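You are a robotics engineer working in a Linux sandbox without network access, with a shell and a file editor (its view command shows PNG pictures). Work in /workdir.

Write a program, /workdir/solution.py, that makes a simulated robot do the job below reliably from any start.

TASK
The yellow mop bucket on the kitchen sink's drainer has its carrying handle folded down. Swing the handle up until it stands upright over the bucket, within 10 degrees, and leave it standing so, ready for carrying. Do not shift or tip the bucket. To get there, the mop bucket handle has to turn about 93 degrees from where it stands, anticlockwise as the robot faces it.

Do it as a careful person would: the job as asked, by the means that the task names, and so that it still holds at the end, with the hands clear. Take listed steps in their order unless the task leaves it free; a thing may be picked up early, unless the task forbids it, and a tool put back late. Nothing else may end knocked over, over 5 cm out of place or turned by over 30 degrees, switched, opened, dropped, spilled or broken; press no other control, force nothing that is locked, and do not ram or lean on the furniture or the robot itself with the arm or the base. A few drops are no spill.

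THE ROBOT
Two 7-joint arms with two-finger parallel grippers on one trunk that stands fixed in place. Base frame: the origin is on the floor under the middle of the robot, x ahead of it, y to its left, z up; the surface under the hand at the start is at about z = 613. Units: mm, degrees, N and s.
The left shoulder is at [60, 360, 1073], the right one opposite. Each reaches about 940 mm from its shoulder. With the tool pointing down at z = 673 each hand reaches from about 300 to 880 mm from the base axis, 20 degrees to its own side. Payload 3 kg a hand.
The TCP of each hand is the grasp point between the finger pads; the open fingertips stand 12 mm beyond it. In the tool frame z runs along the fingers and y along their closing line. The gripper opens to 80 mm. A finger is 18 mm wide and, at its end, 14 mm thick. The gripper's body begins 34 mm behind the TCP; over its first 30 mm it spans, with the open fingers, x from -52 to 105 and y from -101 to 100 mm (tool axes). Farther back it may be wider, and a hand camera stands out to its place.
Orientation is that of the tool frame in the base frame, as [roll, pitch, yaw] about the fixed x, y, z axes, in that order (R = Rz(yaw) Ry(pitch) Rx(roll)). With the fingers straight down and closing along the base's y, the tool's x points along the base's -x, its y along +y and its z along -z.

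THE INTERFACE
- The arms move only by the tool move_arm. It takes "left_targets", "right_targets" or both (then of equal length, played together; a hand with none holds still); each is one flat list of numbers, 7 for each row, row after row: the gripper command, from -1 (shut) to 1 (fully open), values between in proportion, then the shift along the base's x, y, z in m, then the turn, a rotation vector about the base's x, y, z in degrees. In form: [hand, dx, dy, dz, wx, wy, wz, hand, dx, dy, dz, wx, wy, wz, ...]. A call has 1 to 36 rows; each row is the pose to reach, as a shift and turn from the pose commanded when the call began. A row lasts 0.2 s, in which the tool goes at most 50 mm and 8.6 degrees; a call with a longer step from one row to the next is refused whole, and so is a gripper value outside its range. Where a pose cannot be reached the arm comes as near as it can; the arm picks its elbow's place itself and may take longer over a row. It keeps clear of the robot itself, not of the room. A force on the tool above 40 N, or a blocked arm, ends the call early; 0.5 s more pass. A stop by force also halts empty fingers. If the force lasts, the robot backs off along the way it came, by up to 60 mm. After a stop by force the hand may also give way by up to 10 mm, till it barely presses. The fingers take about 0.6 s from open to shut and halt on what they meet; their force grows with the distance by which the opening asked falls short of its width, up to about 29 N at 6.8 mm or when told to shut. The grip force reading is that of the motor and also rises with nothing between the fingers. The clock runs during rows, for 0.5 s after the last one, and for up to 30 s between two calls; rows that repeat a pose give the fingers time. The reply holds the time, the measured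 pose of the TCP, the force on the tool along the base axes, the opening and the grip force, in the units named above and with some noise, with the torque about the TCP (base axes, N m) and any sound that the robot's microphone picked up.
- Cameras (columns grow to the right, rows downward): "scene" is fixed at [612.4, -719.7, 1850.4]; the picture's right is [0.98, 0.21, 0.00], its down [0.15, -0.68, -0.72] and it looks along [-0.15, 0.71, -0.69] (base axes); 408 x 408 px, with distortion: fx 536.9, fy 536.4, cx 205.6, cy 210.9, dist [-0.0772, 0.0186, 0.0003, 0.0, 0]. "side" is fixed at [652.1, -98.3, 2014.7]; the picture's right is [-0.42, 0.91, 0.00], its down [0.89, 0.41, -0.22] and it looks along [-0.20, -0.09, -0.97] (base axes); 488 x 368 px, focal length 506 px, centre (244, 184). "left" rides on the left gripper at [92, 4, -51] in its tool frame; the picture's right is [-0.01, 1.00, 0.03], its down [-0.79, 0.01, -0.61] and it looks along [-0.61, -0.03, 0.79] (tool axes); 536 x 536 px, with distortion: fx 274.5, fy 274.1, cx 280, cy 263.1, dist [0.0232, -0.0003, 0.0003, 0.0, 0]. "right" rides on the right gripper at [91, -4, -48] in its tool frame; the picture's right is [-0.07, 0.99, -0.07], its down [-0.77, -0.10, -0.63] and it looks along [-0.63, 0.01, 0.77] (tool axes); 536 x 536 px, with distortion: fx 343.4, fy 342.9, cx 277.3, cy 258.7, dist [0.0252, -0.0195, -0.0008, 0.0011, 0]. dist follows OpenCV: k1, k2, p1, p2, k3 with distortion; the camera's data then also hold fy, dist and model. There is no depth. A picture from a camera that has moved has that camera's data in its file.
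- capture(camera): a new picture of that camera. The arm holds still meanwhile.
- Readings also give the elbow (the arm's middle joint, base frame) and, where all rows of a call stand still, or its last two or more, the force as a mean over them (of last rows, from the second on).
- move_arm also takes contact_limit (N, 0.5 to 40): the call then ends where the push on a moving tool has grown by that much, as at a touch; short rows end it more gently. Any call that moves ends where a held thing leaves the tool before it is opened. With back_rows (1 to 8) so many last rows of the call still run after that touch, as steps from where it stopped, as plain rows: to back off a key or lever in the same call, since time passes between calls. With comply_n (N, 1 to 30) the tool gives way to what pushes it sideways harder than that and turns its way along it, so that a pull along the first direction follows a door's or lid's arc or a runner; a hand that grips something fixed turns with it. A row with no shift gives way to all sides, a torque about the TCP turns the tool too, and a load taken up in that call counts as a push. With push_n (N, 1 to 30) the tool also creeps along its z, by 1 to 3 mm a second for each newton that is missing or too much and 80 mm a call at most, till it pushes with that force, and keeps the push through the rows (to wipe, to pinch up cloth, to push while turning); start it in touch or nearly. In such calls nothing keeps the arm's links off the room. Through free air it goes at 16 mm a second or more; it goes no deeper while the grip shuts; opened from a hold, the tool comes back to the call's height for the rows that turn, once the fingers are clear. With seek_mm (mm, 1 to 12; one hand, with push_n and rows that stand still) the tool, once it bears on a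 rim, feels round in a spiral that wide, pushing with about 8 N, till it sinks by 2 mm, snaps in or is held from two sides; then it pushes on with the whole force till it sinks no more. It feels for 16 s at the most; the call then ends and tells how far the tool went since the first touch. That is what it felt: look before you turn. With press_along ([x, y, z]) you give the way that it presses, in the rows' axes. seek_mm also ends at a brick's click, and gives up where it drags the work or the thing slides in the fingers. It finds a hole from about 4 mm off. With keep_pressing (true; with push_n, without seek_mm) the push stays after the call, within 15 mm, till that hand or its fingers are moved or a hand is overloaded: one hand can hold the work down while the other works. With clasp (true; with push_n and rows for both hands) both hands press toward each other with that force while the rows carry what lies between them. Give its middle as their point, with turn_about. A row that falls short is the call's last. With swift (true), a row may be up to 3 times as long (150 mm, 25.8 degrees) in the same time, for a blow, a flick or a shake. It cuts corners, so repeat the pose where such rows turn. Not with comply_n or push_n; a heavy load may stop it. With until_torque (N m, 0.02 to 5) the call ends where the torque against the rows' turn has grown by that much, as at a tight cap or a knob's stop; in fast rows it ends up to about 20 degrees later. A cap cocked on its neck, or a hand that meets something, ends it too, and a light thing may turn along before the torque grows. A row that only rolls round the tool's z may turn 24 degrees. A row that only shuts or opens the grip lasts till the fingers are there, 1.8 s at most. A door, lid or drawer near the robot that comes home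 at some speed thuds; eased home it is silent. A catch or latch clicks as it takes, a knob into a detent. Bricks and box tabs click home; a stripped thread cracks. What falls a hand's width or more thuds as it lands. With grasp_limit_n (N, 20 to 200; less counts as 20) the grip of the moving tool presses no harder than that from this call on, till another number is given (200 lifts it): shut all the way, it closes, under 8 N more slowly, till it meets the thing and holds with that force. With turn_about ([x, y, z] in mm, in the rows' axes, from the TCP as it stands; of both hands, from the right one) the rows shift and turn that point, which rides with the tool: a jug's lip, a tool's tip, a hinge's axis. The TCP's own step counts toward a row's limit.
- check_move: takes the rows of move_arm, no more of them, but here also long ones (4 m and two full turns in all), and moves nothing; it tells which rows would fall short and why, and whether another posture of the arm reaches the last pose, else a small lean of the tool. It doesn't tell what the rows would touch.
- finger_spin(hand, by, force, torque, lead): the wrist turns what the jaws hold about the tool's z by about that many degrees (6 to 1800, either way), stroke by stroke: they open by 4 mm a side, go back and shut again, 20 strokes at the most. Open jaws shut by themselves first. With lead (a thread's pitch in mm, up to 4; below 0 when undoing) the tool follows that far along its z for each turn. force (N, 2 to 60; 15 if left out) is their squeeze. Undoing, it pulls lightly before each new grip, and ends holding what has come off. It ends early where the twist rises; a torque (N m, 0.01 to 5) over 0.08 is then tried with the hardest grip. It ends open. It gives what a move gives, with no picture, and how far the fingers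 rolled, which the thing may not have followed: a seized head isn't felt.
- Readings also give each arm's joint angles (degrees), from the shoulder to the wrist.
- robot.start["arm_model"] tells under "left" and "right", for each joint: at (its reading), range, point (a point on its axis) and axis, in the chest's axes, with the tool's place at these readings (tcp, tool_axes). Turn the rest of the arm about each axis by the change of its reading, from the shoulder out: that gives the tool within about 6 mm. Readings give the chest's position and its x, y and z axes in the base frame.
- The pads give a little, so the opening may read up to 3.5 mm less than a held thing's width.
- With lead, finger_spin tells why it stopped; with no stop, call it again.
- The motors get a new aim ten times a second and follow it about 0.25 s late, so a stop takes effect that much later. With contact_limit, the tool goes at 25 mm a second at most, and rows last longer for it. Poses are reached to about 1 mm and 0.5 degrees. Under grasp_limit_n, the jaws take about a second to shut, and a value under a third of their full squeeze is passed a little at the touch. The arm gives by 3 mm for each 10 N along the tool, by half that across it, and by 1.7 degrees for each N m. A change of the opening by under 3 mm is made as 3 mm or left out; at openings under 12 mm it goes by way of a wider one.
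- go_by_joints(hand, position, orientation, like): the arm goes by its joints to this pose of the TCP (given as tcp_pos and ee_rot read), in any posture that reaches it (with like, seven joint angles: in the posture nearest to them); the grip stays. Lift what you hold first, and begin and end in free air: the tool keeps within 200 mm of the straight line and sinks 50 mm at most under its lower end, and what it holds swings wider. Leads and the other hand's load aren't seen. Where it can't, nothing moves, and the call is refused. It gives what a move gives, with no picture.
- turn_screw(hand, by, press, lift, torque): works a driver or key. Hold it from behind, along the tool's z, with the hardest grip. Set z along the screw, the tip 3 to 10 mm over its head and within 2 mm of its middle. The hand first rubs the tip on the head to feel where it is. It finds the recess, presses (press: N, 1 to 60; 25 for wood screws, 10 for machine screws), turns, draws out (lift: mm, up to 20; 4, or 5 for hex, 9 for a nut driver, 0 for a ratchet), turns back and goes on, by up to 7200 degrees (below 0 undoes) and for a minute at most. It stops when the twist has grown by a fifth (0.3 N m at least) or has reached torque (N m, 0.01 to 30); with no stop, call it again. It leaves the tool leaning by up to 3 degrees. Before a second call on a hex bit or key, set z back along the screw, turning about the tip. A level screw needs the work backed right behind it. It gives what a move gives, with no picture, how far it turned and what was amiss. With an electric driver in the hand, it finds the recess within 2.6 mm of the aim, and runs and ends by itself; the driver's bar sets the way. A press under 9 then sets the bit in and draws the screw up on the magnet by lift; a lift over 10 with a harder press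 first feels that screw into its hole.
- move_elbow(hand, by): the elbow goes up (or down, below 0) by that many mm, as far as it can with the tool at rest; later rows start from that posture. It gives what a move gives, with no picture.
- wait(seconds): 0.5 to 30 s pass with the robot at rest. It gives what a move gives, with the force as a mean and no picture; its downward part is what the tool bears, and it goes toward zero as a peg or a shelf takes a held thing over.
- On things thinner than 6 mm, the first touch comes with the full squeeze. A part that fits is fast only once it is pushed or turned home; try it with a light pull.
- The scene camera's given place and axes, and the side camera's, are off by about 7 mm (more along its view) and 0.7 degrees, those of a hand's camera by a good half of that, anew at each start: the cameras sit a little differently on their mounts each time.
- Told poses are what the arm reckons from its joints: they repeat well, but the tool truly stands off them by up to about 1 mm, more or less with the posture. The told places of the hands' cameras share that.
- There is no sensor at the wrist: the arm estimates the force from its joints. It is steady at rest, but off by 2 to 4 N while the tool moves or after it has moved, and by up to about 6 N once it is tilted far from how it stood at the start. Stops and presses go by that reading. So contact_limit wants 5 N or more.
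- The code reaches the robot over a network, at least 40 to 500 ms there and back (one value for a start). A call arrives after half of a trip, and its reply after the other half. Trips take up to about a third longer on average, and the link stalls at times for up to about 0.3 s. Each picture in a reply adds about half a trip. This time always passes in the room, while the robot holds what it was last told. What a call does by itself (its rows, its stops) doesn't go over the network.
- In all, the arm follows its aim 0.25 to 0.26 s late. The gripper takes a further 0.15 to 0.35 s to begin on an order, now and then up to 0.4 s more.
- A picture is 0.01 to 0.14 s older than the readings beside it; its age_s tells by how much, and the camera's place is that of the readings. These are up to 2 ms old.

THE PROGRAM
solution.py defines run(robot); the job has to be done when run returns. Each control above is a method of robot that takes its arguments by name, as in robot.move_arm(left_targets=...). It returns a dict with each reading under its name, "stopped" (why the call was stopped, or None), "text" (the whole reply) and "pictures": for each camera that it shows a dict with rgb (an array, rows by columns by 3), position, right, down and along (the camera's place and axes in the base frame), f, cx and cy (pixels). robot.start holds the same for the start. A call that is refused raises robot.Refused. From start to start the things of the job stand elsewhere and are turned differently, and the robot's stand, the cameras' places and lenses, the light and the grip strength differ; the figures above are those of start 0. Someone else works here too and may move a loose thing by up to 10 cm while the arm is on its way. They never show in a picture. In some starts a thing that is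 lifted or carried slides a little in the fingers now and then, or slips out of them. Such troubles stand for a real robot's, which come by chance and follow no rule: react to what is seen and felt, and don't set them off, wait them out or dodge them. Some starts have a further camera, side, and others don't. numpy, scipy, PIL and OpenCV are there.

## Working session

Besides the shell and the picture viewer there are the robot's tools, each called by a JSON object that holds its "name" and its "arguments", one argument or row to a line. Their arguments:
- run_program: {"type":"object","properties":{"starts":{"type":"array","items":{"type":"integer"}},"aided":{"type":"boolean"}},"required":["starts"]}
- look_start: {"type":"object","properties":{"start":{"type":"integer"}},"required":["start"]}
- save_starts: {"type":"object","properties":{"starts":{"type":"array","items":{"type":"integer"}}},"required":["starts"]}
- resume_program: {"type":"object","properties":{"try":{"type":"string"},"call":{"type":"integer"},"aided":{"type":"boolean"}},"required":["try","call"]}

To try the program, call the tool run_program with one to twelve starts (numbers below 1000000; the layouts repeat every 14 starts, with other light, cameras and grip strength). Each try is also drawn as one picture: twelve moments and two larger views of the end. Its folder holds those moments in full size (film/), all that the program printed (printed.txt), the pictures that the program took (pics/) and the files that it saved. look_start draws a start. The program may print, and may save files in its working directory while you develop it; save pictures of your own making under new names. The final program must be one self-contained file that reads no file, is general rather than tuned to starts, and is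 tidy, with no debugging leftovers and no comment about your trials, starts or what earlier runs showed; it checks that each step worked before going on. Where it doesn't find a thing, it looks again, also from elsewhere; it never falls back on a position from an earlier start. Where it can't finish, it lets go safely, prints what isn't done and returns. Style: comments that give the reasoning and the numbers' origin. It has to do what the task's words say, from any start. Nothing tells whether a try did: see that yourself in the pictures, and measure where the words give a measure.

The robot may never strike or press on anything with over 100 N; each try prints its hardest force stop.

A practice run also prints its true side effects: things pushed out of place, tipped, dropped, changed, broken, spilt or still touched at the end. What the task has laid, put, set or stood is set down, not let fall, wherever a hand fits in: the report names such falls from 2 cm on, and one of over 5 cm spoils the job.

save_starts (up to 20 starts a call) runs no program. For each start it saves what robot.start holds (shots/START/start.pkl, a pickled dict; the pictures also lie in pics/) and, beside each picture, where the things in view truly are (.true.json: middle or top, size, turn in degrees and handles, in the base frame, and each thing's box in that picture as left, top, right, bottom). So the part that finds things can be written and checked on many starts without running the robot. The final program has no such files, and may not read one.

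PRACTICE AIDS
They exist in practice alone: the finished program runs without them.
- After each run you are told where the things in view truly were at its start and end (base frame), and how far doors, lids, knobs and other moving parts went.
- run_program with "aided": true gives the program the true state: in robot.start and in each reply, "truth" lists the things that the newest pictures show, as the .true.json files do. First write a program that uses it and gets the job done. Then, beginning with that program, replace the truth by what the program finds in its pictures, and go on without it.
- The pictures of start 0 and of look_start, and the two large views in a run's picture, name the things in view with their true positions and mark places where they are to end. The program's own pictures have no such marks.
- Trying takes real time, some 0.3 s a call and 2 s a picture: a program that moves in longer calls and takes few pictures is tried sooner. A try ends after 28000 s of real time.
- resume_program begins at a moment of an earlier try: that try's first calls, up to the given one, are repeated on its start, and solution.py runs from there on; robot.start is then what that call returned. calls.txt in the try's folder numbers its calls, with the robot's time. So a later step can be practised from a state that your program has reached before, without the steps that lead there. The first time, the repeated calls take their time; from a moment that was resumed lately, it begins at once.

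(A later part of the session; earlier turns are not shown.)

View /workdir/pics/a.png

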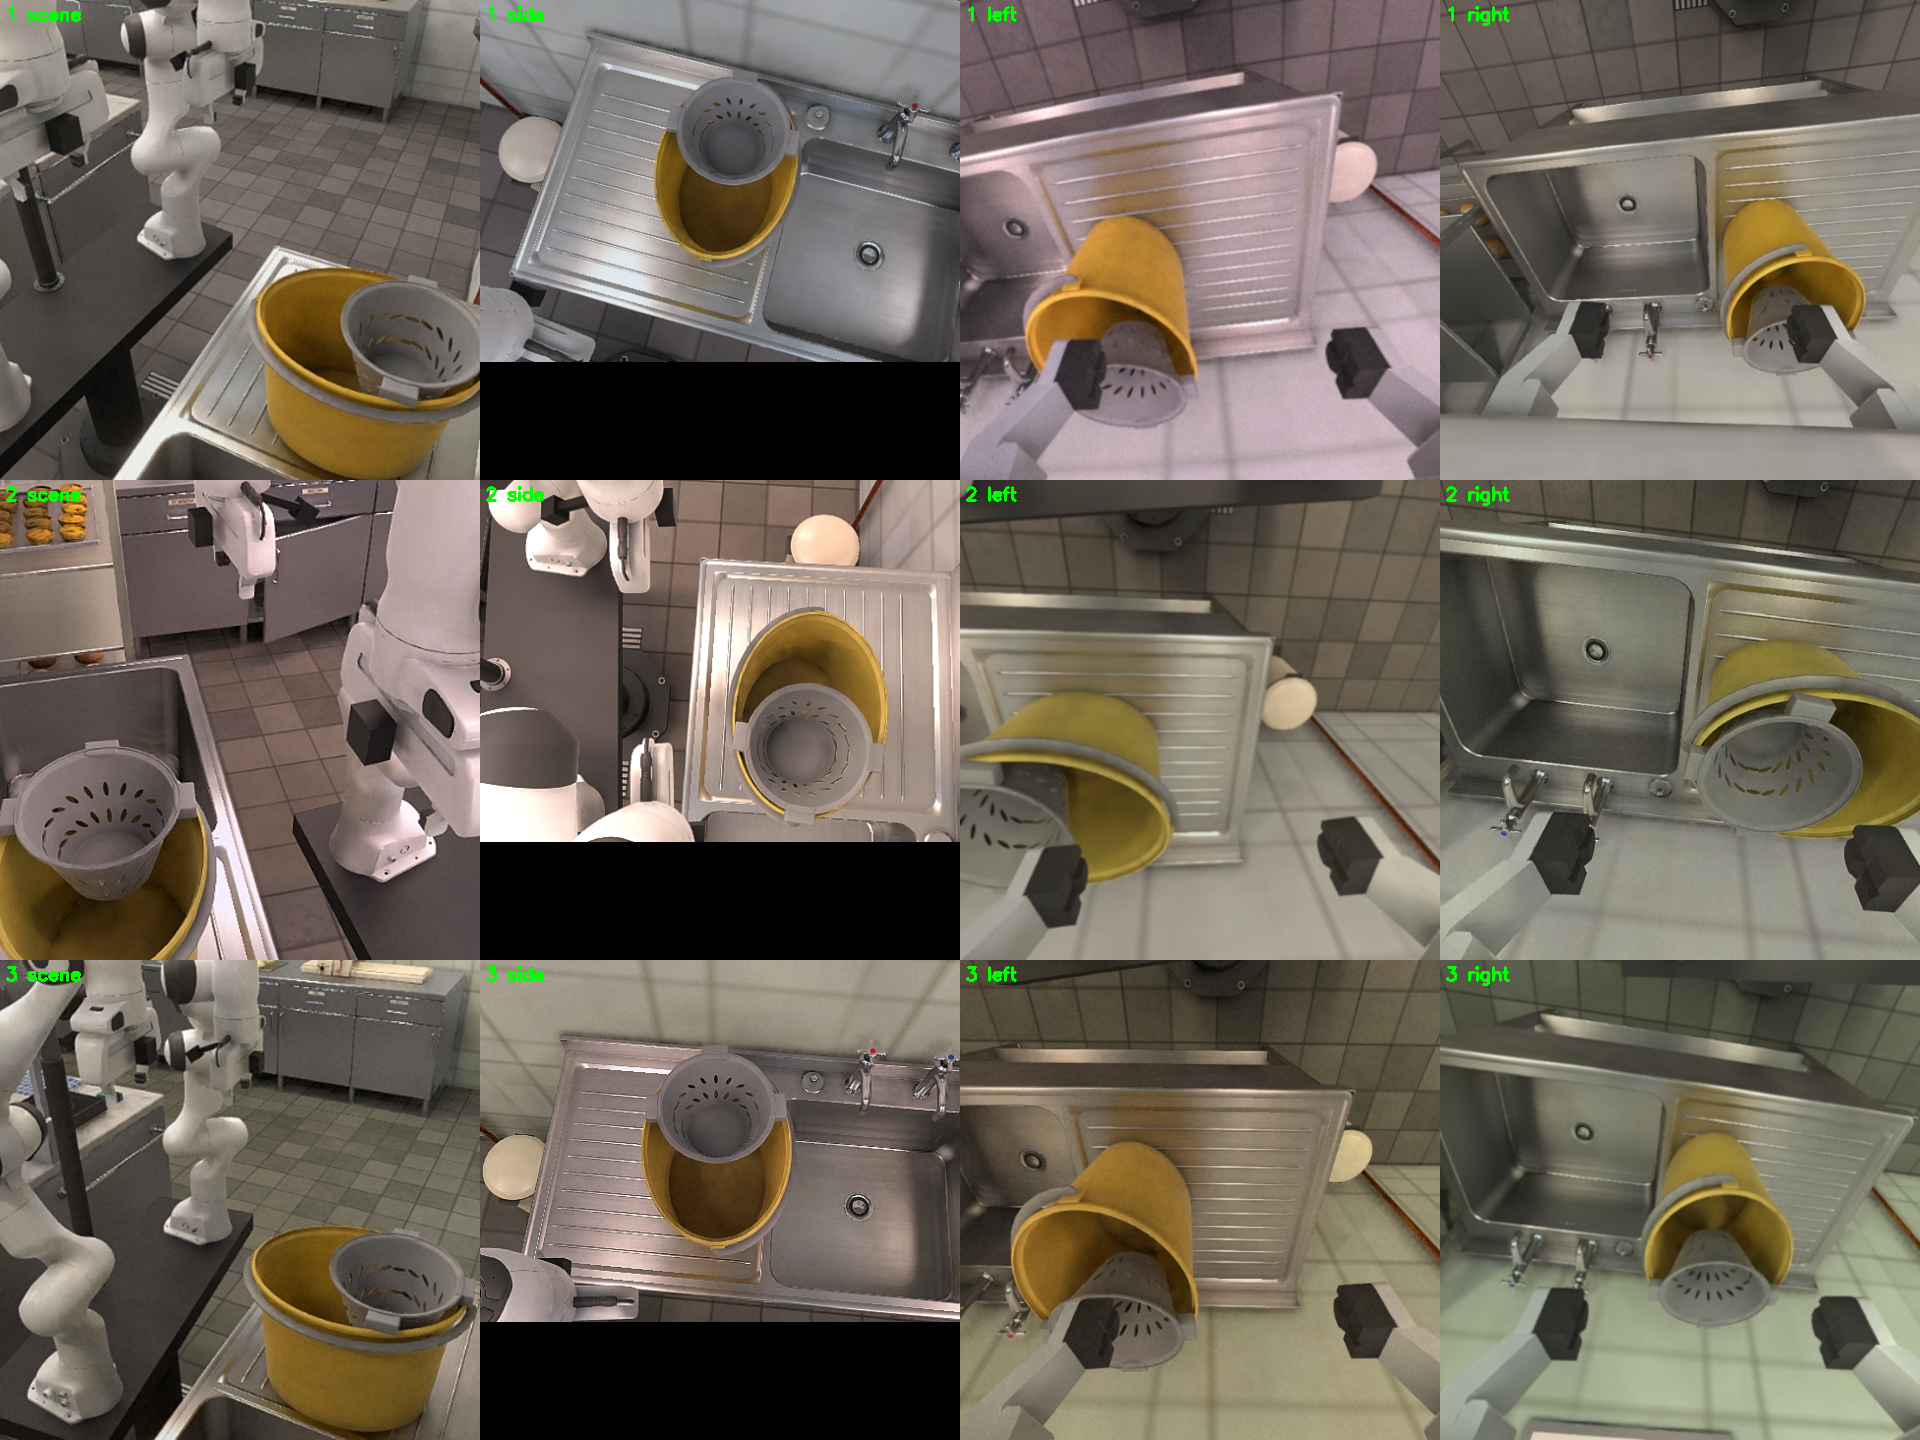

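View /workdir/pics/b.png

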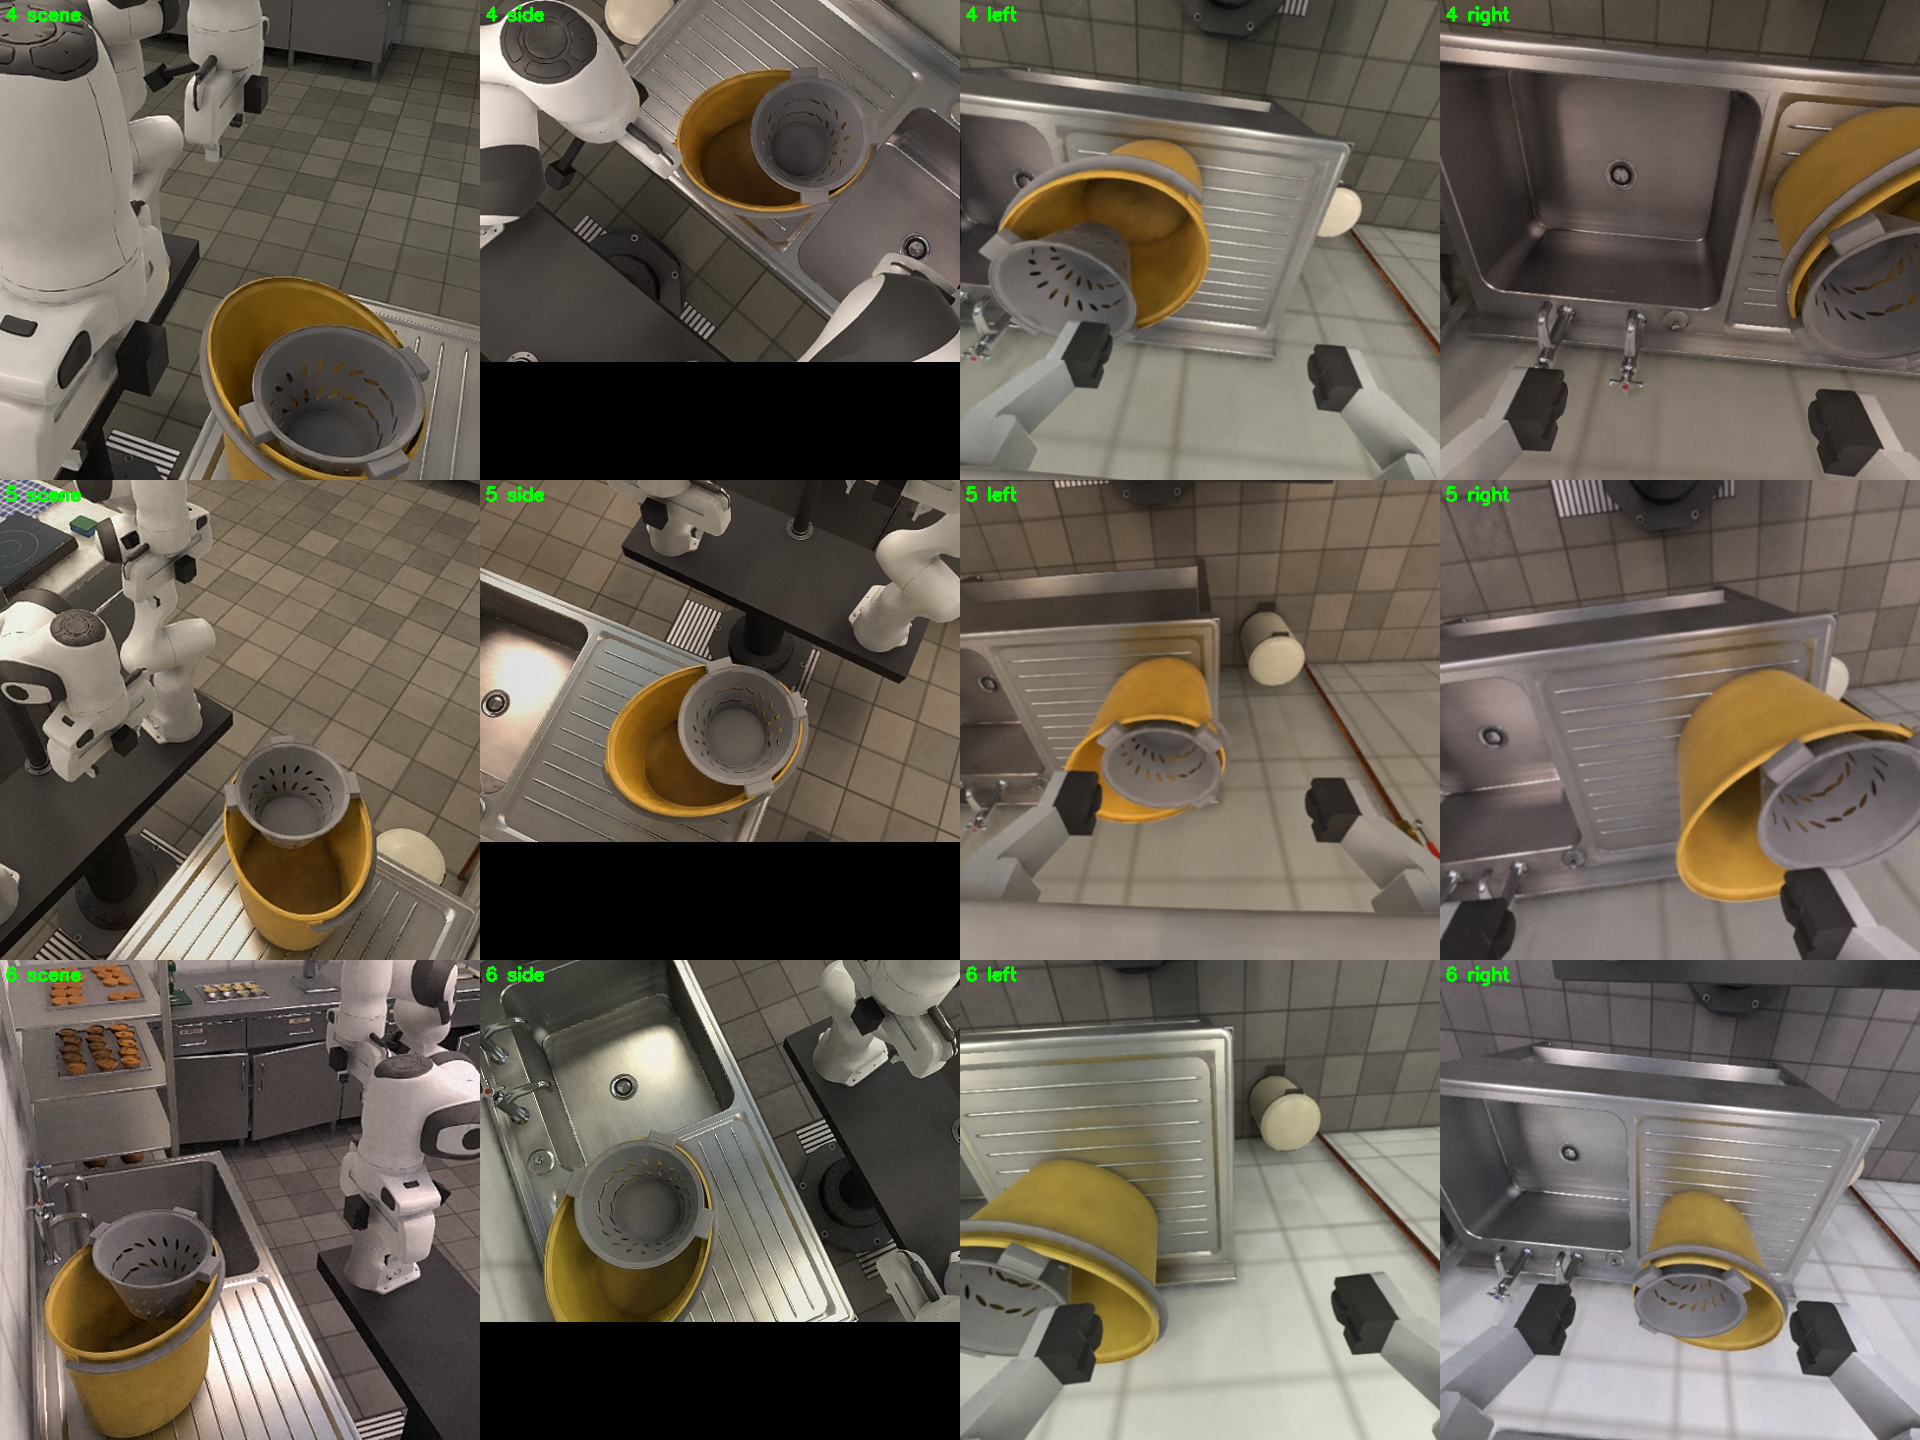

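View /workdir/pics/c.png

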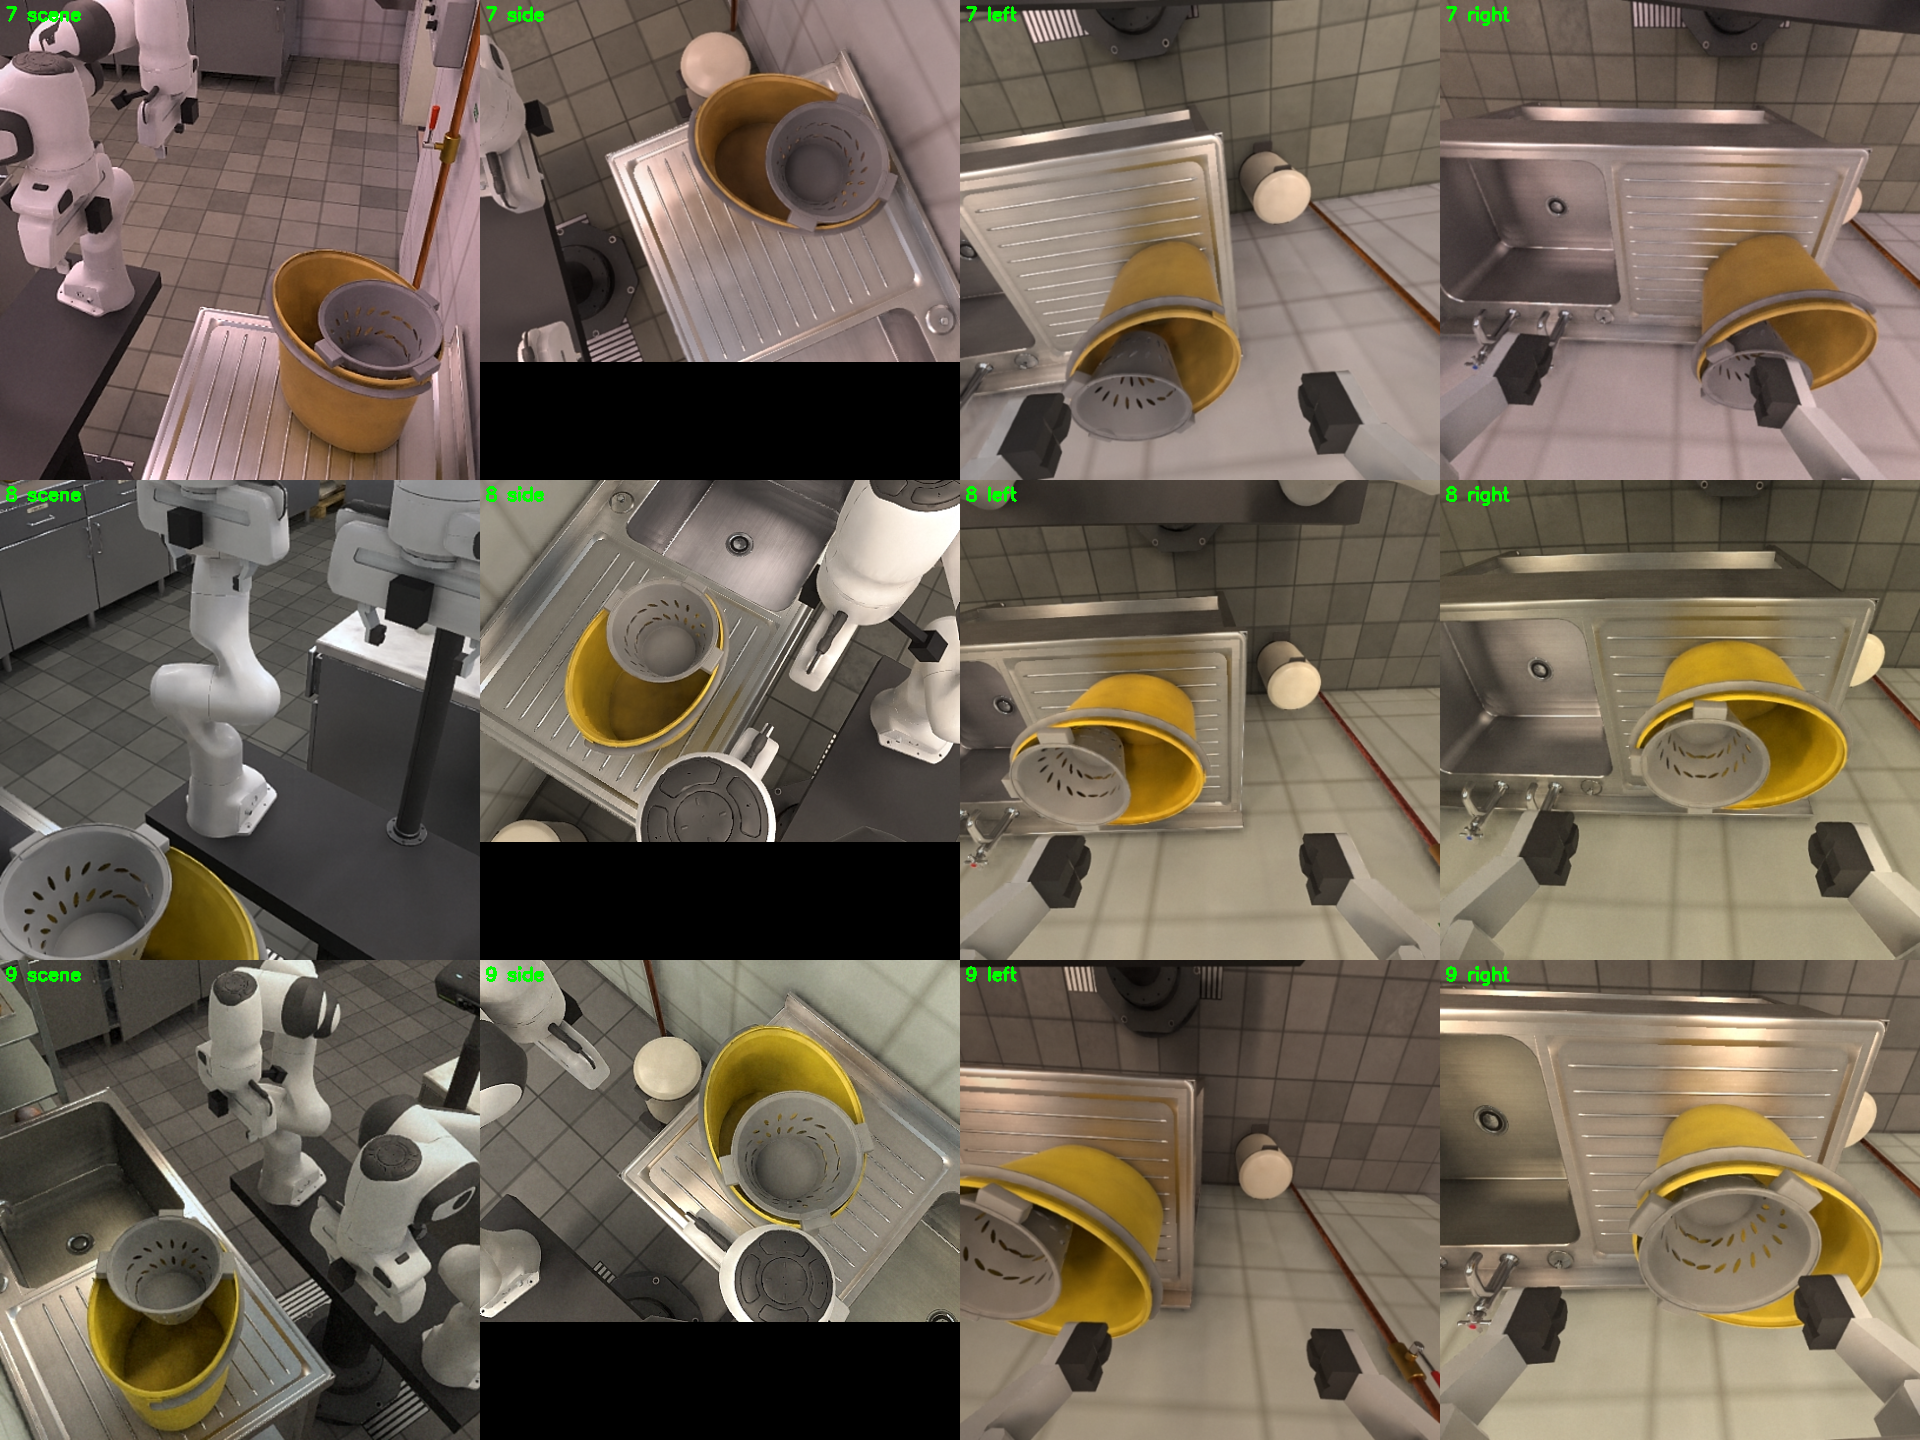

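View /workdir/pics/d.png

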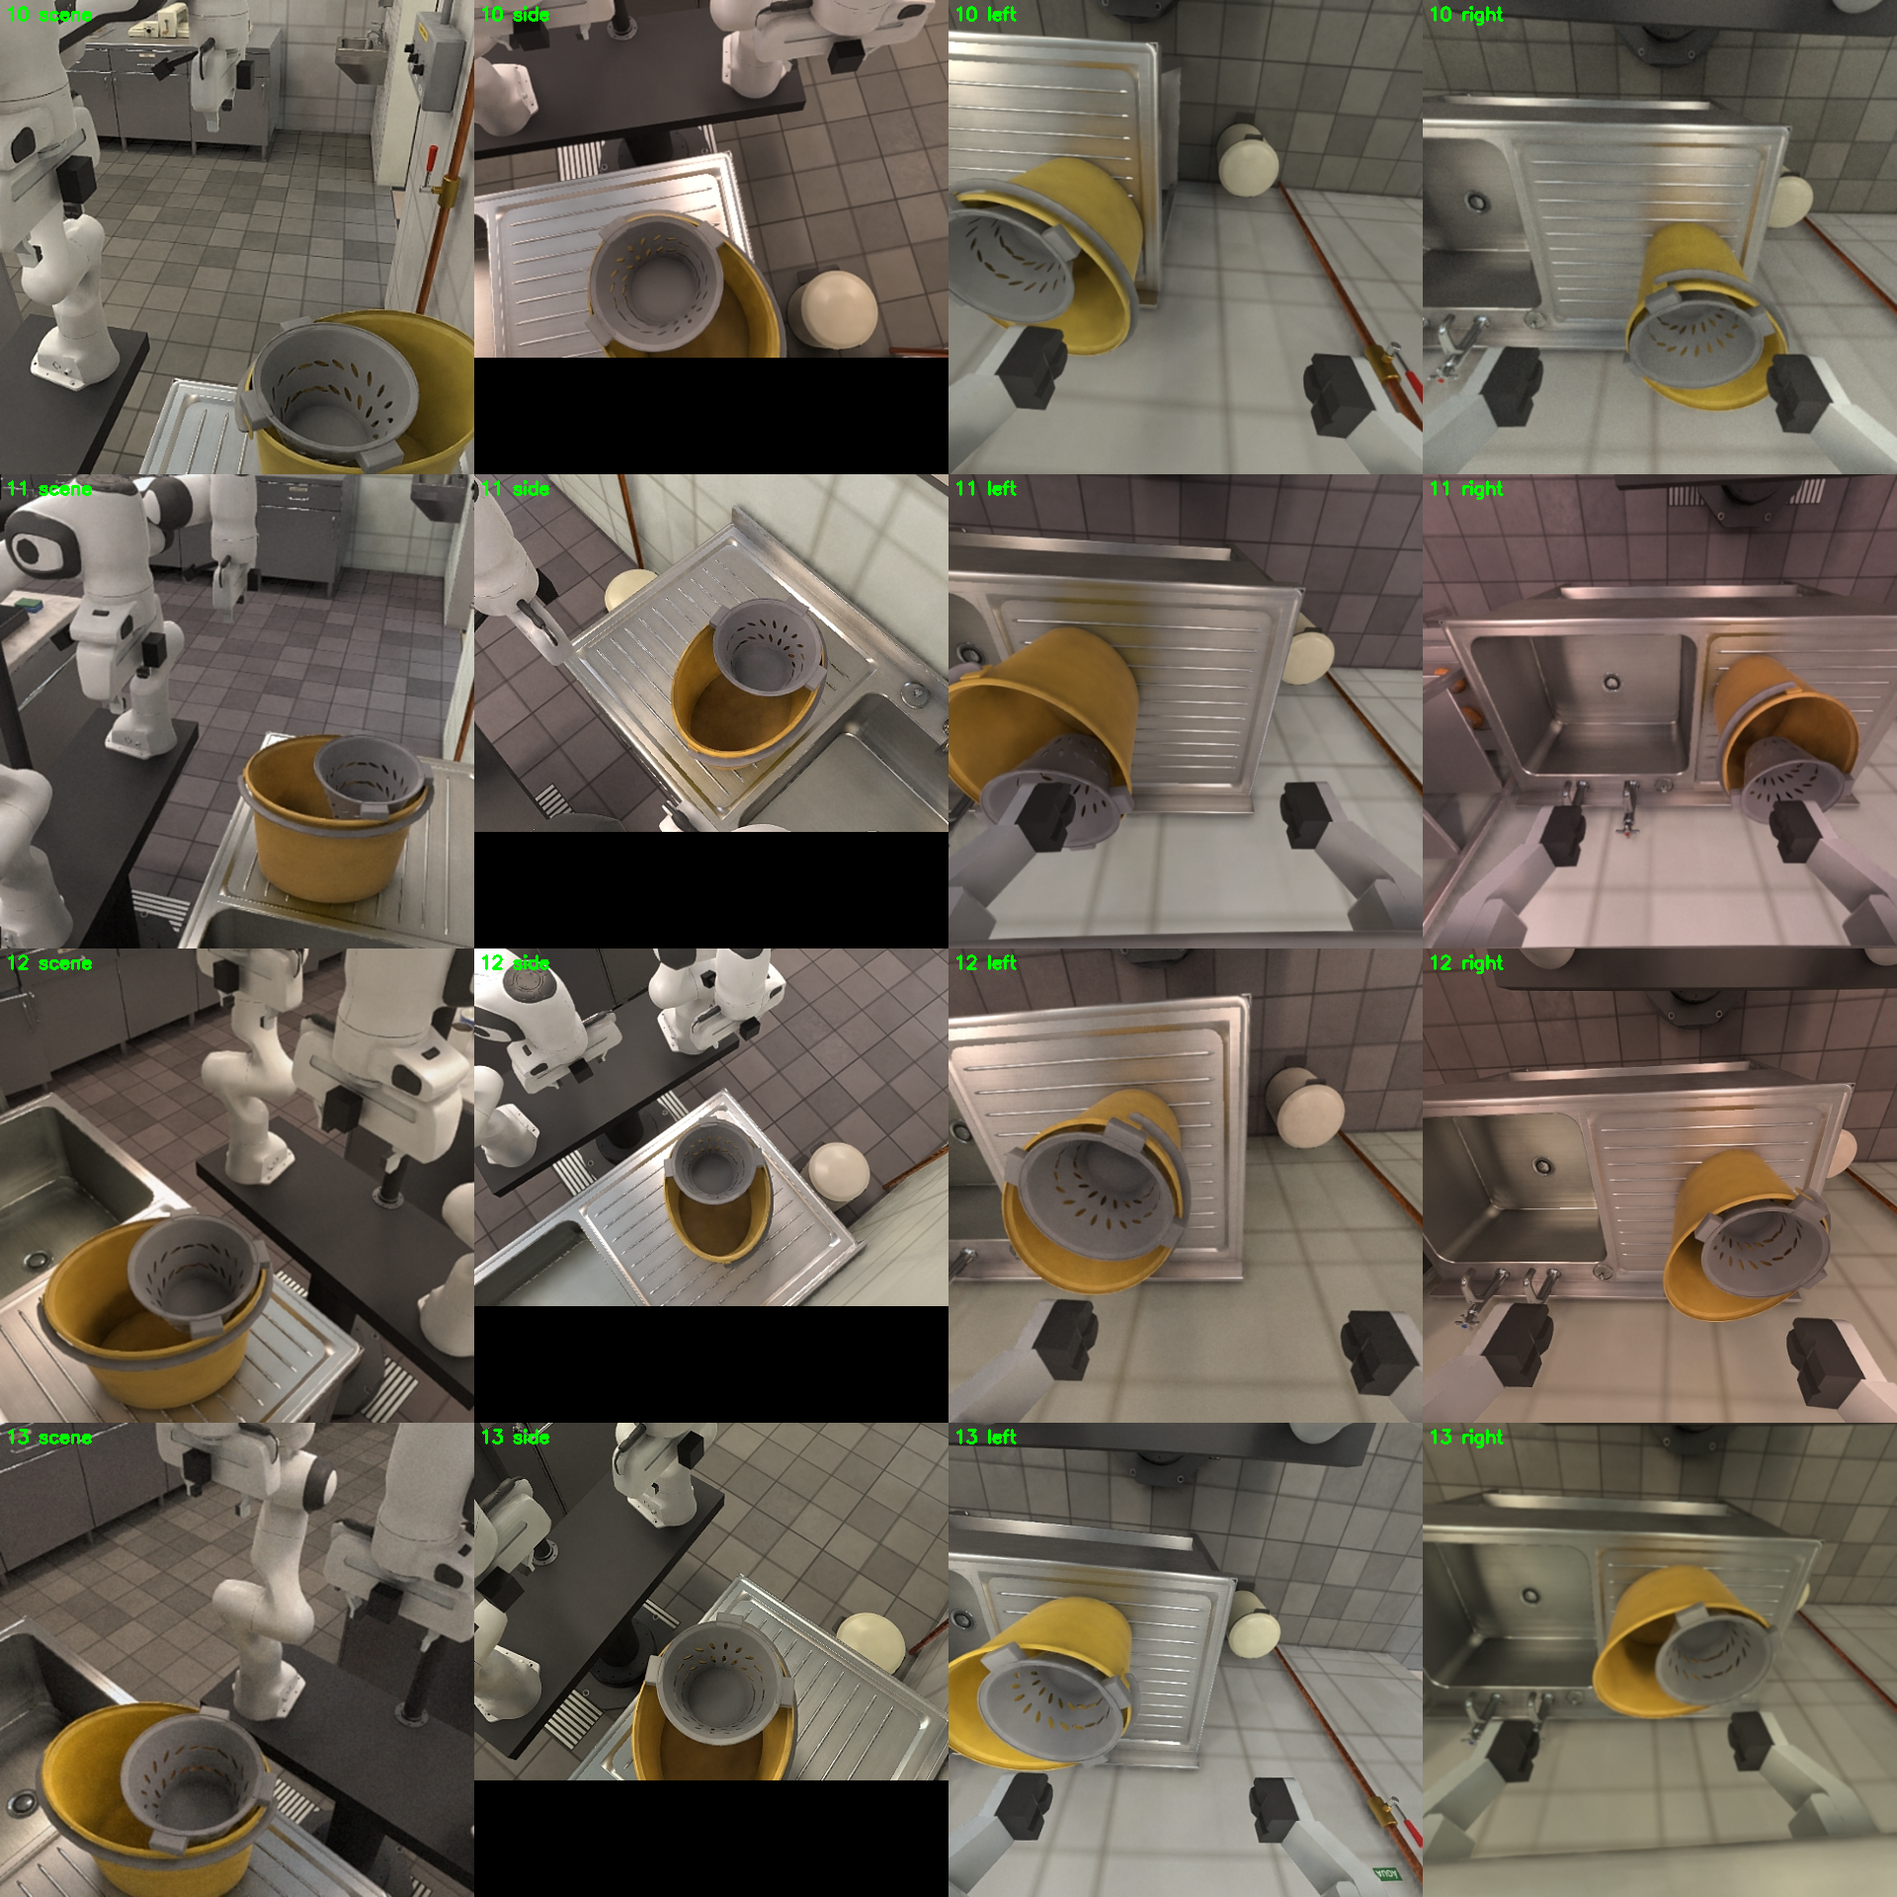

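```bash
cd /workdir && cat > dev/zoom.py <<'E'
import pickle,sys,json,numpy as np,cv2
ims=[]
for s,c in [(9,'right'),(2,'right'),(3,'scene'),(12,'scene'),(2,'side'),(12,'left')]:
    d=pickle.load(open(f'shots/{s}/start.pkl','rb'))
    t=json.load(open(f'shots/{s}/pics/000_{c}.true.json'))['things'][0]
    l,tp,r,b=t['box']; cx,cy=(l+r)/2,(tp+b)/2; h=max(r-l,b-tp)*0.6
    k=300/h
    M=np.array([[k,0,300-k*cx],[0,k,300-k*cy]])
    ims.append(cv2.warpAffine(d['pictures'][c]['rgb'],M,(600,600),flags=cv2.INTER_CUBIC))
cv2.imwrite('pics/a.png',np.vstack([np.hstack(ims[:3]),np.hstack(ims[3:])])[:,:,::-1])
E
python3 dev/zoom.py
```

```text
(no output)
```

View /workdir/pics/a.png

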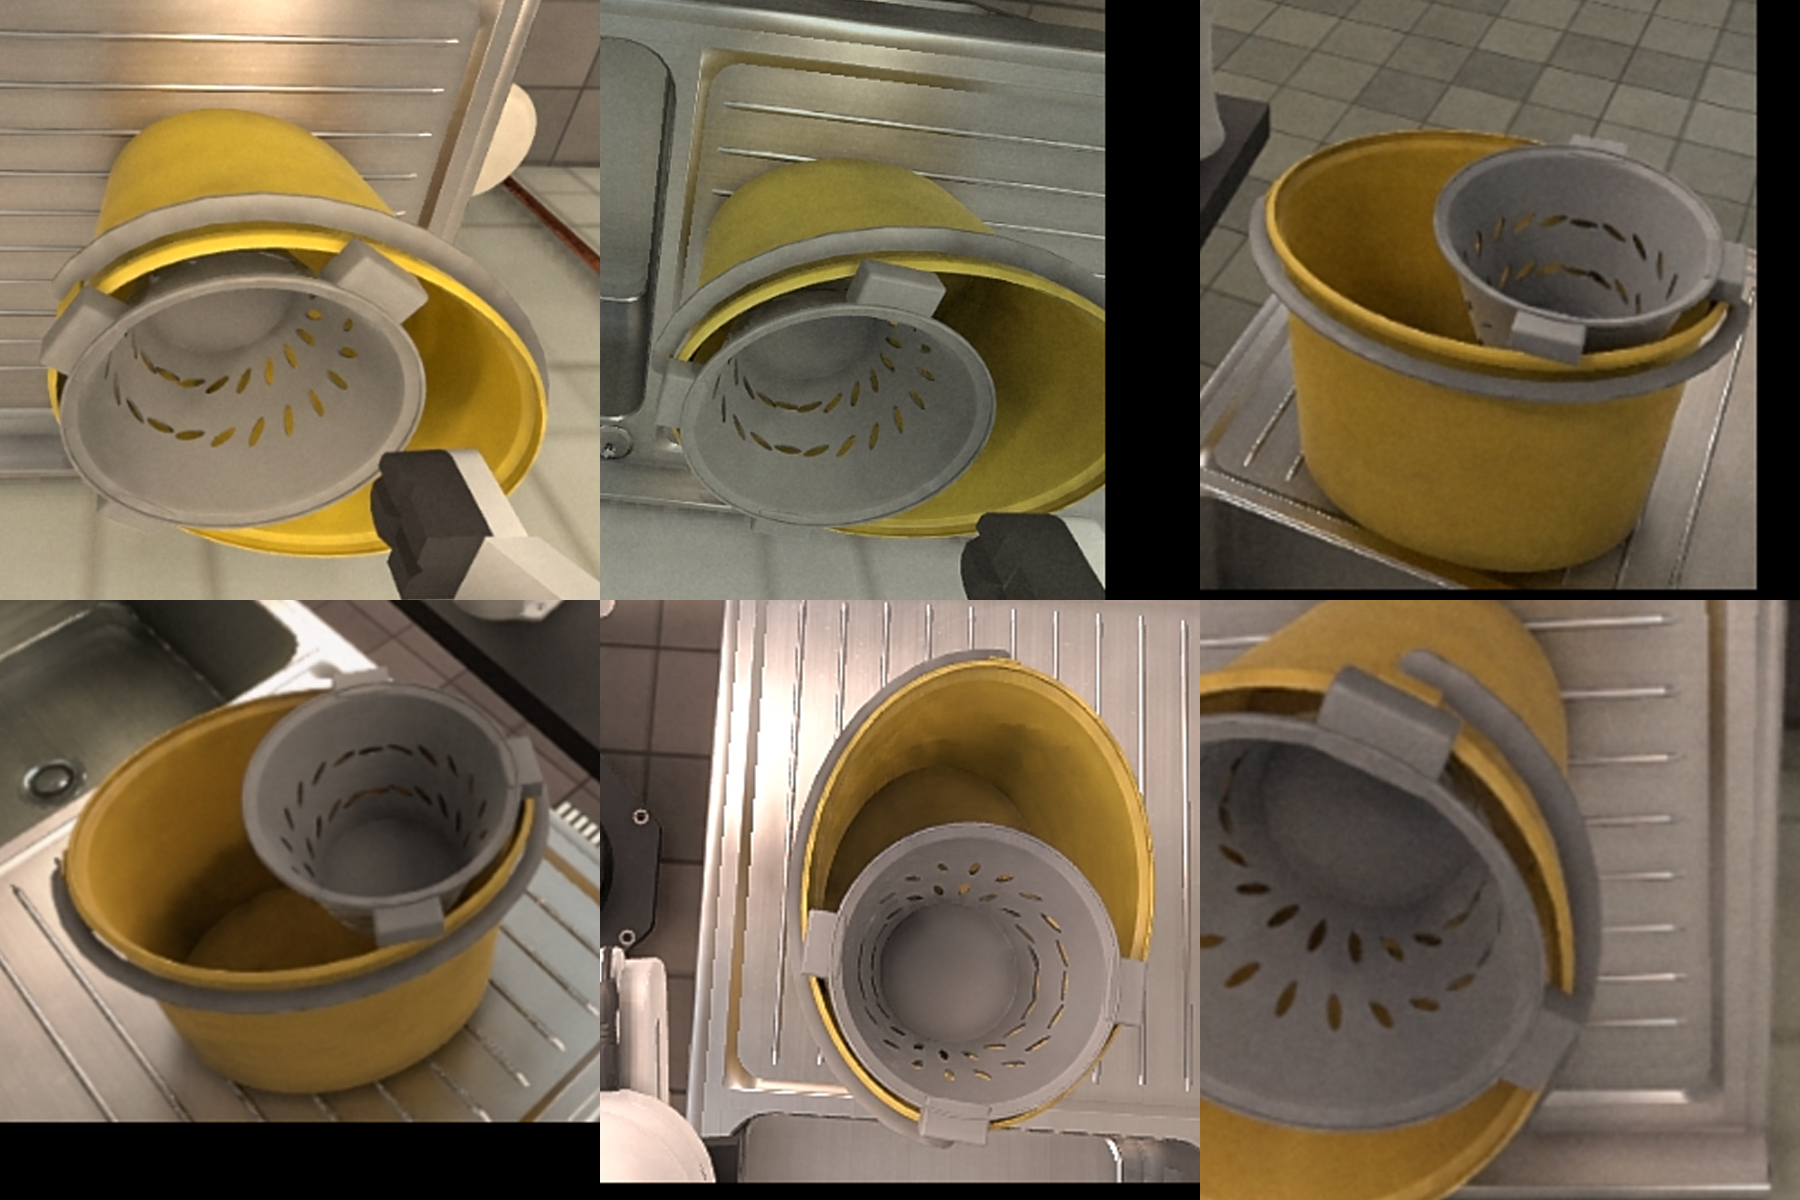

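```bash
cd /workdir && cat > dev/base.py <<'E'
import numpy as np, cv2, pickle
from scipy.spatial.transform import Rotation as Rot
def unit(v):
    v=np.asarray(v,float); return v/np.linalg.norm(v)
def pose(r,h):
    return np.array(r[h+'_tcp_pos'],float), Rot.from_euler('xyz',r[h+'_ee_rot'],degrees=True).as_matrix()
class Bot:
    def __init__(s,robot):
        s.robot=robot; s.last=robot.start; s.grip={'left':1.,'right':1.}; s.shots=[]
        s.cmd={h:pose(s.last,h) for h in s.grip}
    def pose(s,h): return pose(s.last,h)
    def rows(s,h,poses,step=45,turn=8):
        p0,R0=s.cmd[h]; out=[]
        for p,R in poses:
            w=Rot.from_matrix(R@R0.T).as_rotvec()
            n=max(1,int(np.ceil(max(np.linalg.norm(p-p0)/step,np.degrees(np.linalg.norm(w))/turn))))
            for k in range(1,n+1): out.append((p0+(p-p0)*k/n,Rot.from_rotvec(w*k/n).as_matrix()@R0))
            p0,R0=p,R
        return out
    def flat(s,h,rows):
        p0,R0=s.cmd[h]; f=[]
        for p,R in rows: f+=[s.grip[h],*((p-p0)/1000),*Rot.from_matrix(R@R0.T).as_rotvec(degrees=True)]
        return [float(x) for x in f]
    def move(s,h,poses,grip=None,step=45,turn=8,**kw):
        if grip is not None: s.grip[h]=grip
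        rows=s.rows(h,poses,step,turn)
        for i in range(0,len(rows),36):
            s.last=s.robot.move_arm(**{h+'_targets':s.flat(h,rows[i:i+36])},**kw)
            s.cmd[h]=rows[i:i+36][-1]
            if s.last['stopped']: s.cmd[h]=s.pose(h); break
        return s.last
    def say(s,h,tag=''):
        r=s.last
        print(tag,'t',r['time'],r[h+'_tcp_pos'],r[h+'_ee_rot'],'err',np.round(s.pose(h)[0]-s.cmd[h][0],1),'F',r[h+'_ft_force'],'M',r[h+'_moment'],'w',r[h+'_grip_width'],r[h+'_gripper_force'],'q',r[h+'_joint angles'],r['stopped'])
def mount(r,h):
    p,R=pose(r,h); c=r['pictures'][h]
    return R.T@(c['position']-p), R.T@np.array([c['right'],c['down'],c['along']]).T
def cam_pose(m,eye,at,down):
    z=unit(np.array(at,float)-eye); x=unit(np.cross(down,z)); y=np.cross(z,x)
    R=Rot.from_matrix(np.array([x,y,z]).T@m[1].T).as_matrix()
    return eye-R@m[0],R
E
cat > dev/e1.py <<'E'
def run(robot):
    b=Bot(robot); h='right'
    t=[x for x in robot.start['truth'] if 'handle' in x['name']][0] if isinstance(robot.start['truth'],list) else None
    print(robot.start['truth'])
    P=np.array(t['pivot']); H=np.array(t['handles'][0]); u=unit((H-P)*[1,1,0]); Z=np.array([0,0,1.]); a=np.cross(Z,u)
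    m=mount(robot.start,h)
    out=[]
    views=[(P+u*120+Z*380,P,[1,0,0]),(P+Z*330,P+u*20,[1,0,0]),(H+Z*170,H+u*0.1,[1,0,0]),(H+Z*140-a*60-u*15,H-a*60,[1,0,0]),(H+u*100+Z*100-a*20,H-a*20,[1,0,0]),(H+u*150+Z*50,H,[0,0,1]),(H+u*170,H,[0,0,1]),(H+u*160-Z*50,H,[0,0,1]),(H+u*170+Z*50,H,[0,0,1]),(P+u*120+Z*380,P,[1,0,0])]
    for eye,at,dn in views:
        r=b.move(h,[cam_pose(m,eye,at,np.array(dn,float))]); b.say(h)
        print(list(r['pictures']))
        c=robot.capture(camera=h)
        out.append(c)
    print(r['text']); print(c['text'])
    print(robot.check_move(right_targets=[1,0.1,0,0,0,0,0, 1,0.9,0,0,0,0,0]))
    pickle.dump(out,open('views.pkl','wb'))
E
cat dev/base.py dev/e1.py > solution.py
```

```text
(no output)
```

{"name": "run_program", "arguments": {
  "starts": [2],
  "aided": true
}}

```text
start 2: the program ran to its end; ended at 21 s after 21 calls; force stops 0; side effects: none; picture: runs/002_start2/film.png
truly, at the start (base frame, mm): mop bucket handle middle [500.0, -152.0, 1136.0], turned to 93.0 degrees (shut 93.0, open -93.0)
truly, at the end (base frame, mm): mop bucket handle middle [500.0, -152.0, 1136.0], turned to 93.0 degrees (shut 93.0, open -93.0)
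truly, parts that move: mop bucket handle turns from 93 (shut) to -93 (open) degrees: 93 at the start, 93 to 93 on the way, 93 at the end
ne
[]
 t 10.3 [312.1, -140.5, 1256.8] [-166.8, 33.4, -173.8] err [-138.1  -38.1   61.3] F [-2.3, -0.1, 0.9] M [0.09, -0.06, 0.03] w 79.9 0.1 q [39.3, -51.2, 12.9, 141.7, -23.0, 74.2, 50.1] None
[]
 t 12.0 [266.1, -162.3, 1255.6] [179.1, 61.6, 167.2] err [-137.7  -37.7   61.6] F [0.1, -0.1, 0.8] M [-0.02, 0.03, -0.03] w 79.9 0.0 q [36.1, -73.1, 25.4, 158.7, -31.8, 62.6, 70.9] None
[]
 t 13.6 [238.3, -157.1, 1236.6] [175.4, 79.8, 163.9] err [-137.7  -37.9   61.4] F [-2.5, -0.6, 1.3] M [0.03, 0.09, 0.16] w 79.9 0.0 q [38.2, -82.7, 37.9, 167.7, -38.9, 58.4, 81.6] None
[]
 t 16.1 [231.0, -156.4, 1212.5] [7.1, 82.7, -4.4] err [-138.7  -38.4   61.7] F [-1.3, -1.0, 1.4] M [0.07, 0.17, 0.11] w 79.9 0.0 q [69.7, -61.6, 28.5, 171.7, -71.7, 88.4, 112.3] None
[]
 t 18.0 [245.4, -157.9, 1259.4] [179.3, 63.2, 167.6] err [-138.4  -37.2   61.9] F [-2.6, -1.6, -0.9] M [0.02, -0.32, -0.06] w 79.9 0.0 q [72.7, -62.6, 10.2, 154.7, -54.2, 87.6, 92.0] None
[]
 t 20.7 [399.2, -181.7, 1507.9] [-176.5, 7.2, 179.8] err [-139.6  -39.1   63. ] F [-3.6, -1.2, 0.8] M [0.1, -0.31, -0.21] w 79.9 0.0 q [75.6, -10.1, -32.7, 58.1, -16.2, 126.5, 33.5] None
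[]
time: 20.7
left_tcp_pos: [330.5, 54.4, 1420.9]
left_ee_rot: [-180.0, 0.0, 180.0]
left_ft_force: [-2.7, -1.7, 0.8]
left_moment: [0.21, -0.21, 0.0]
left_grip_width: 79.9
left_gripper_force: 0.1
left_joint angles: [34.9, -14.9, 10.1, 81.1, 2.8, 113.5, 45.7]
left_elbow: [50.1, 350.0, 1398.9]
right_tcp_pos: [399.2, -181.7, 1507.9]
right_ee_rot: [-176.5, 7.2, 179.8]
right_ft_force: [-3.6, -1.2, 0.8]
right_moment: [0.1, -0.31, -0.21]
right_grip_width: 79.9
right_gripper_force: 0.0
right_joint angles: [75.6, -10.1, -32.7, 58.1, -16.2, 126.5, 33.5]
right_elbow: [106.0, -358.9, 1395.9]
right joints allow a turn about the tool's z of: [80.0, -260.0]
chest position: [-0.5, -0.4, 1073.1]
chest axes: [[1.0, 0.0, 0.0004], [0.0, 1.0, 0.0004], [-0.0004, -0.0004, 1.0]]
taken
{'stopped': None, 'text': 'right hand would fall short: row 1, 2 (row 1: the arm is stretched; short by 25.0 mm and 0.0 degrees; no clear posture reaches the last pose from here)', 'right hand would fall short': 'row 1, 2 (row 1: the arm is stretched; short by 25.0 mm and 0.0 degrees; no clear posture reaches the last pose from here)', 'truth': [{'name': 'mop bucket handle', 'centre': [500.0, -152.0, 1136.0], 'handles': [[451.0, -142.0, 1134.0]], 'moves': 'turns', 'axis': [-0.19, -0.98, 0.0], 'pivot': [590.0, -169.0, 1141.0], 'now': 93.0, 'shut_open': [93.0, -93.0]}], 'pictures': {}}
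```

```bash
cd /workdir && ls runs/002_start2 runs/002_start2/pics; head -12 runs/002_start2/printed.txt; cut -c1-250 runs/002_start2/calls.txt | head
```

```text
runs/002_start2:
calls.txt
film
film.png
pics
printed.txt
solution.py
views.pkl

runs/002_start2/pics:
000_left.json
000_left.png
000_right.json
000_right.png
000_scene.json
000_scene.png
000_side.json
000_side.png
002_right.json
002_right.png
004_right.json
004_right.png
007_right.json
007_right.png
009_right.json
009_right.png
011_right.json
011_right.png
014_right.json
014_right.png
016_right.json
016_right.png
018_right.json
018_right.png
021_right.json
021_right.png
023_right.json
023_right.png
[{'name': 'mop bucket handle', 'centre': [500.0, -152.0, 1136.0], 'handles': [[451.0, -142.0, 1134.0]], 'moves': 'turns', 'axis': [-0.19, -0.98, 0.0], 'pivot': [590.0, -169.0, 1141.0], 'now': 93.0, 'shut_open': [93.0, -93.0]}]
 t 2.1 [484.6, -196.6, 1441.2] [-179.5, -13.2, 179.5] err [-54.2 -54.   -3.7] F [-2.5, 0.0, 0.9] M [0.03, -0.31, -0.03] w 79.9 0.2 q [9.5, 20.5, 18.1, 27.8, -1.0, 144.6, 26.9] None
[]
 t 3.2 [486.7, -197.4, 1438.5] [-179.7, -13.6, 179.5] err [-138.9  -37.6   61.8] F [-2.8, 0.0, 1.0] M [0.0, -0.3, 0.0] w 79.9 0.0 q [9.2, 20.8, 18.1, 27.8, -0.6, 144.6, 26.9] None
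[]
 t 5.8 [353.3, -171.7, 1273.8] [-179.2, -10.4, 179.0] err [-138.8  -37.8   61.9] F [-0.4, -0.4, 1.8] M [0.07, 0.05, 0.0] w 79.9 0.1 q [4.9, -31.4, 17.3, 116.1, 12.0, 104.1, 21.8] None
[]
 t 8.0 [369.7, -113.4, 1240.3] [179.9, -16.5, 179.7] err [-138.8  -37.5   62. ] F [-2.2, -1.0, 0.2] M [0.15, -0.31, -0.1] w 79.9 0.0 q [41.4, -20.1, -6.5, 113.2, 7.5, 100.1, 36.3] None
[]
 t 10.3 [312.1, -140.5, 1256.8] [-166.8, 33.4, -173.8] err [-138.1  -38.1   61.3] F [-2.3, -0.1, 0.9] M [0.09, -0.06, 0.03] w 79.9 0.1 q [39.3, -51.2, 12.9, 141.7, -23.0, 74.2, 50.1] None
[]
 t 12.0 [266.1, -162.3, 1255.6] [179.1, 61.6, 167.2] err [-137.7  -37.7   61.6] F [0.1, -0.1, 0.8] M [-0.02, 0.03, -0.03] w 79.9 0.0 q [36.1, -73.1, 25.4, 158.7, -31.8, 62.6, 70.9] None
1 2.1 s move_arm
2 2.3 s capture
3 3.2 s move_arm
4 3.4 s capture
5 5.8 s move_arm
6 6.0 s capture
7 8.0 s move_arm
8 8.1 s capture
9 10.3 s move_arm
10 10.5 s capture
```

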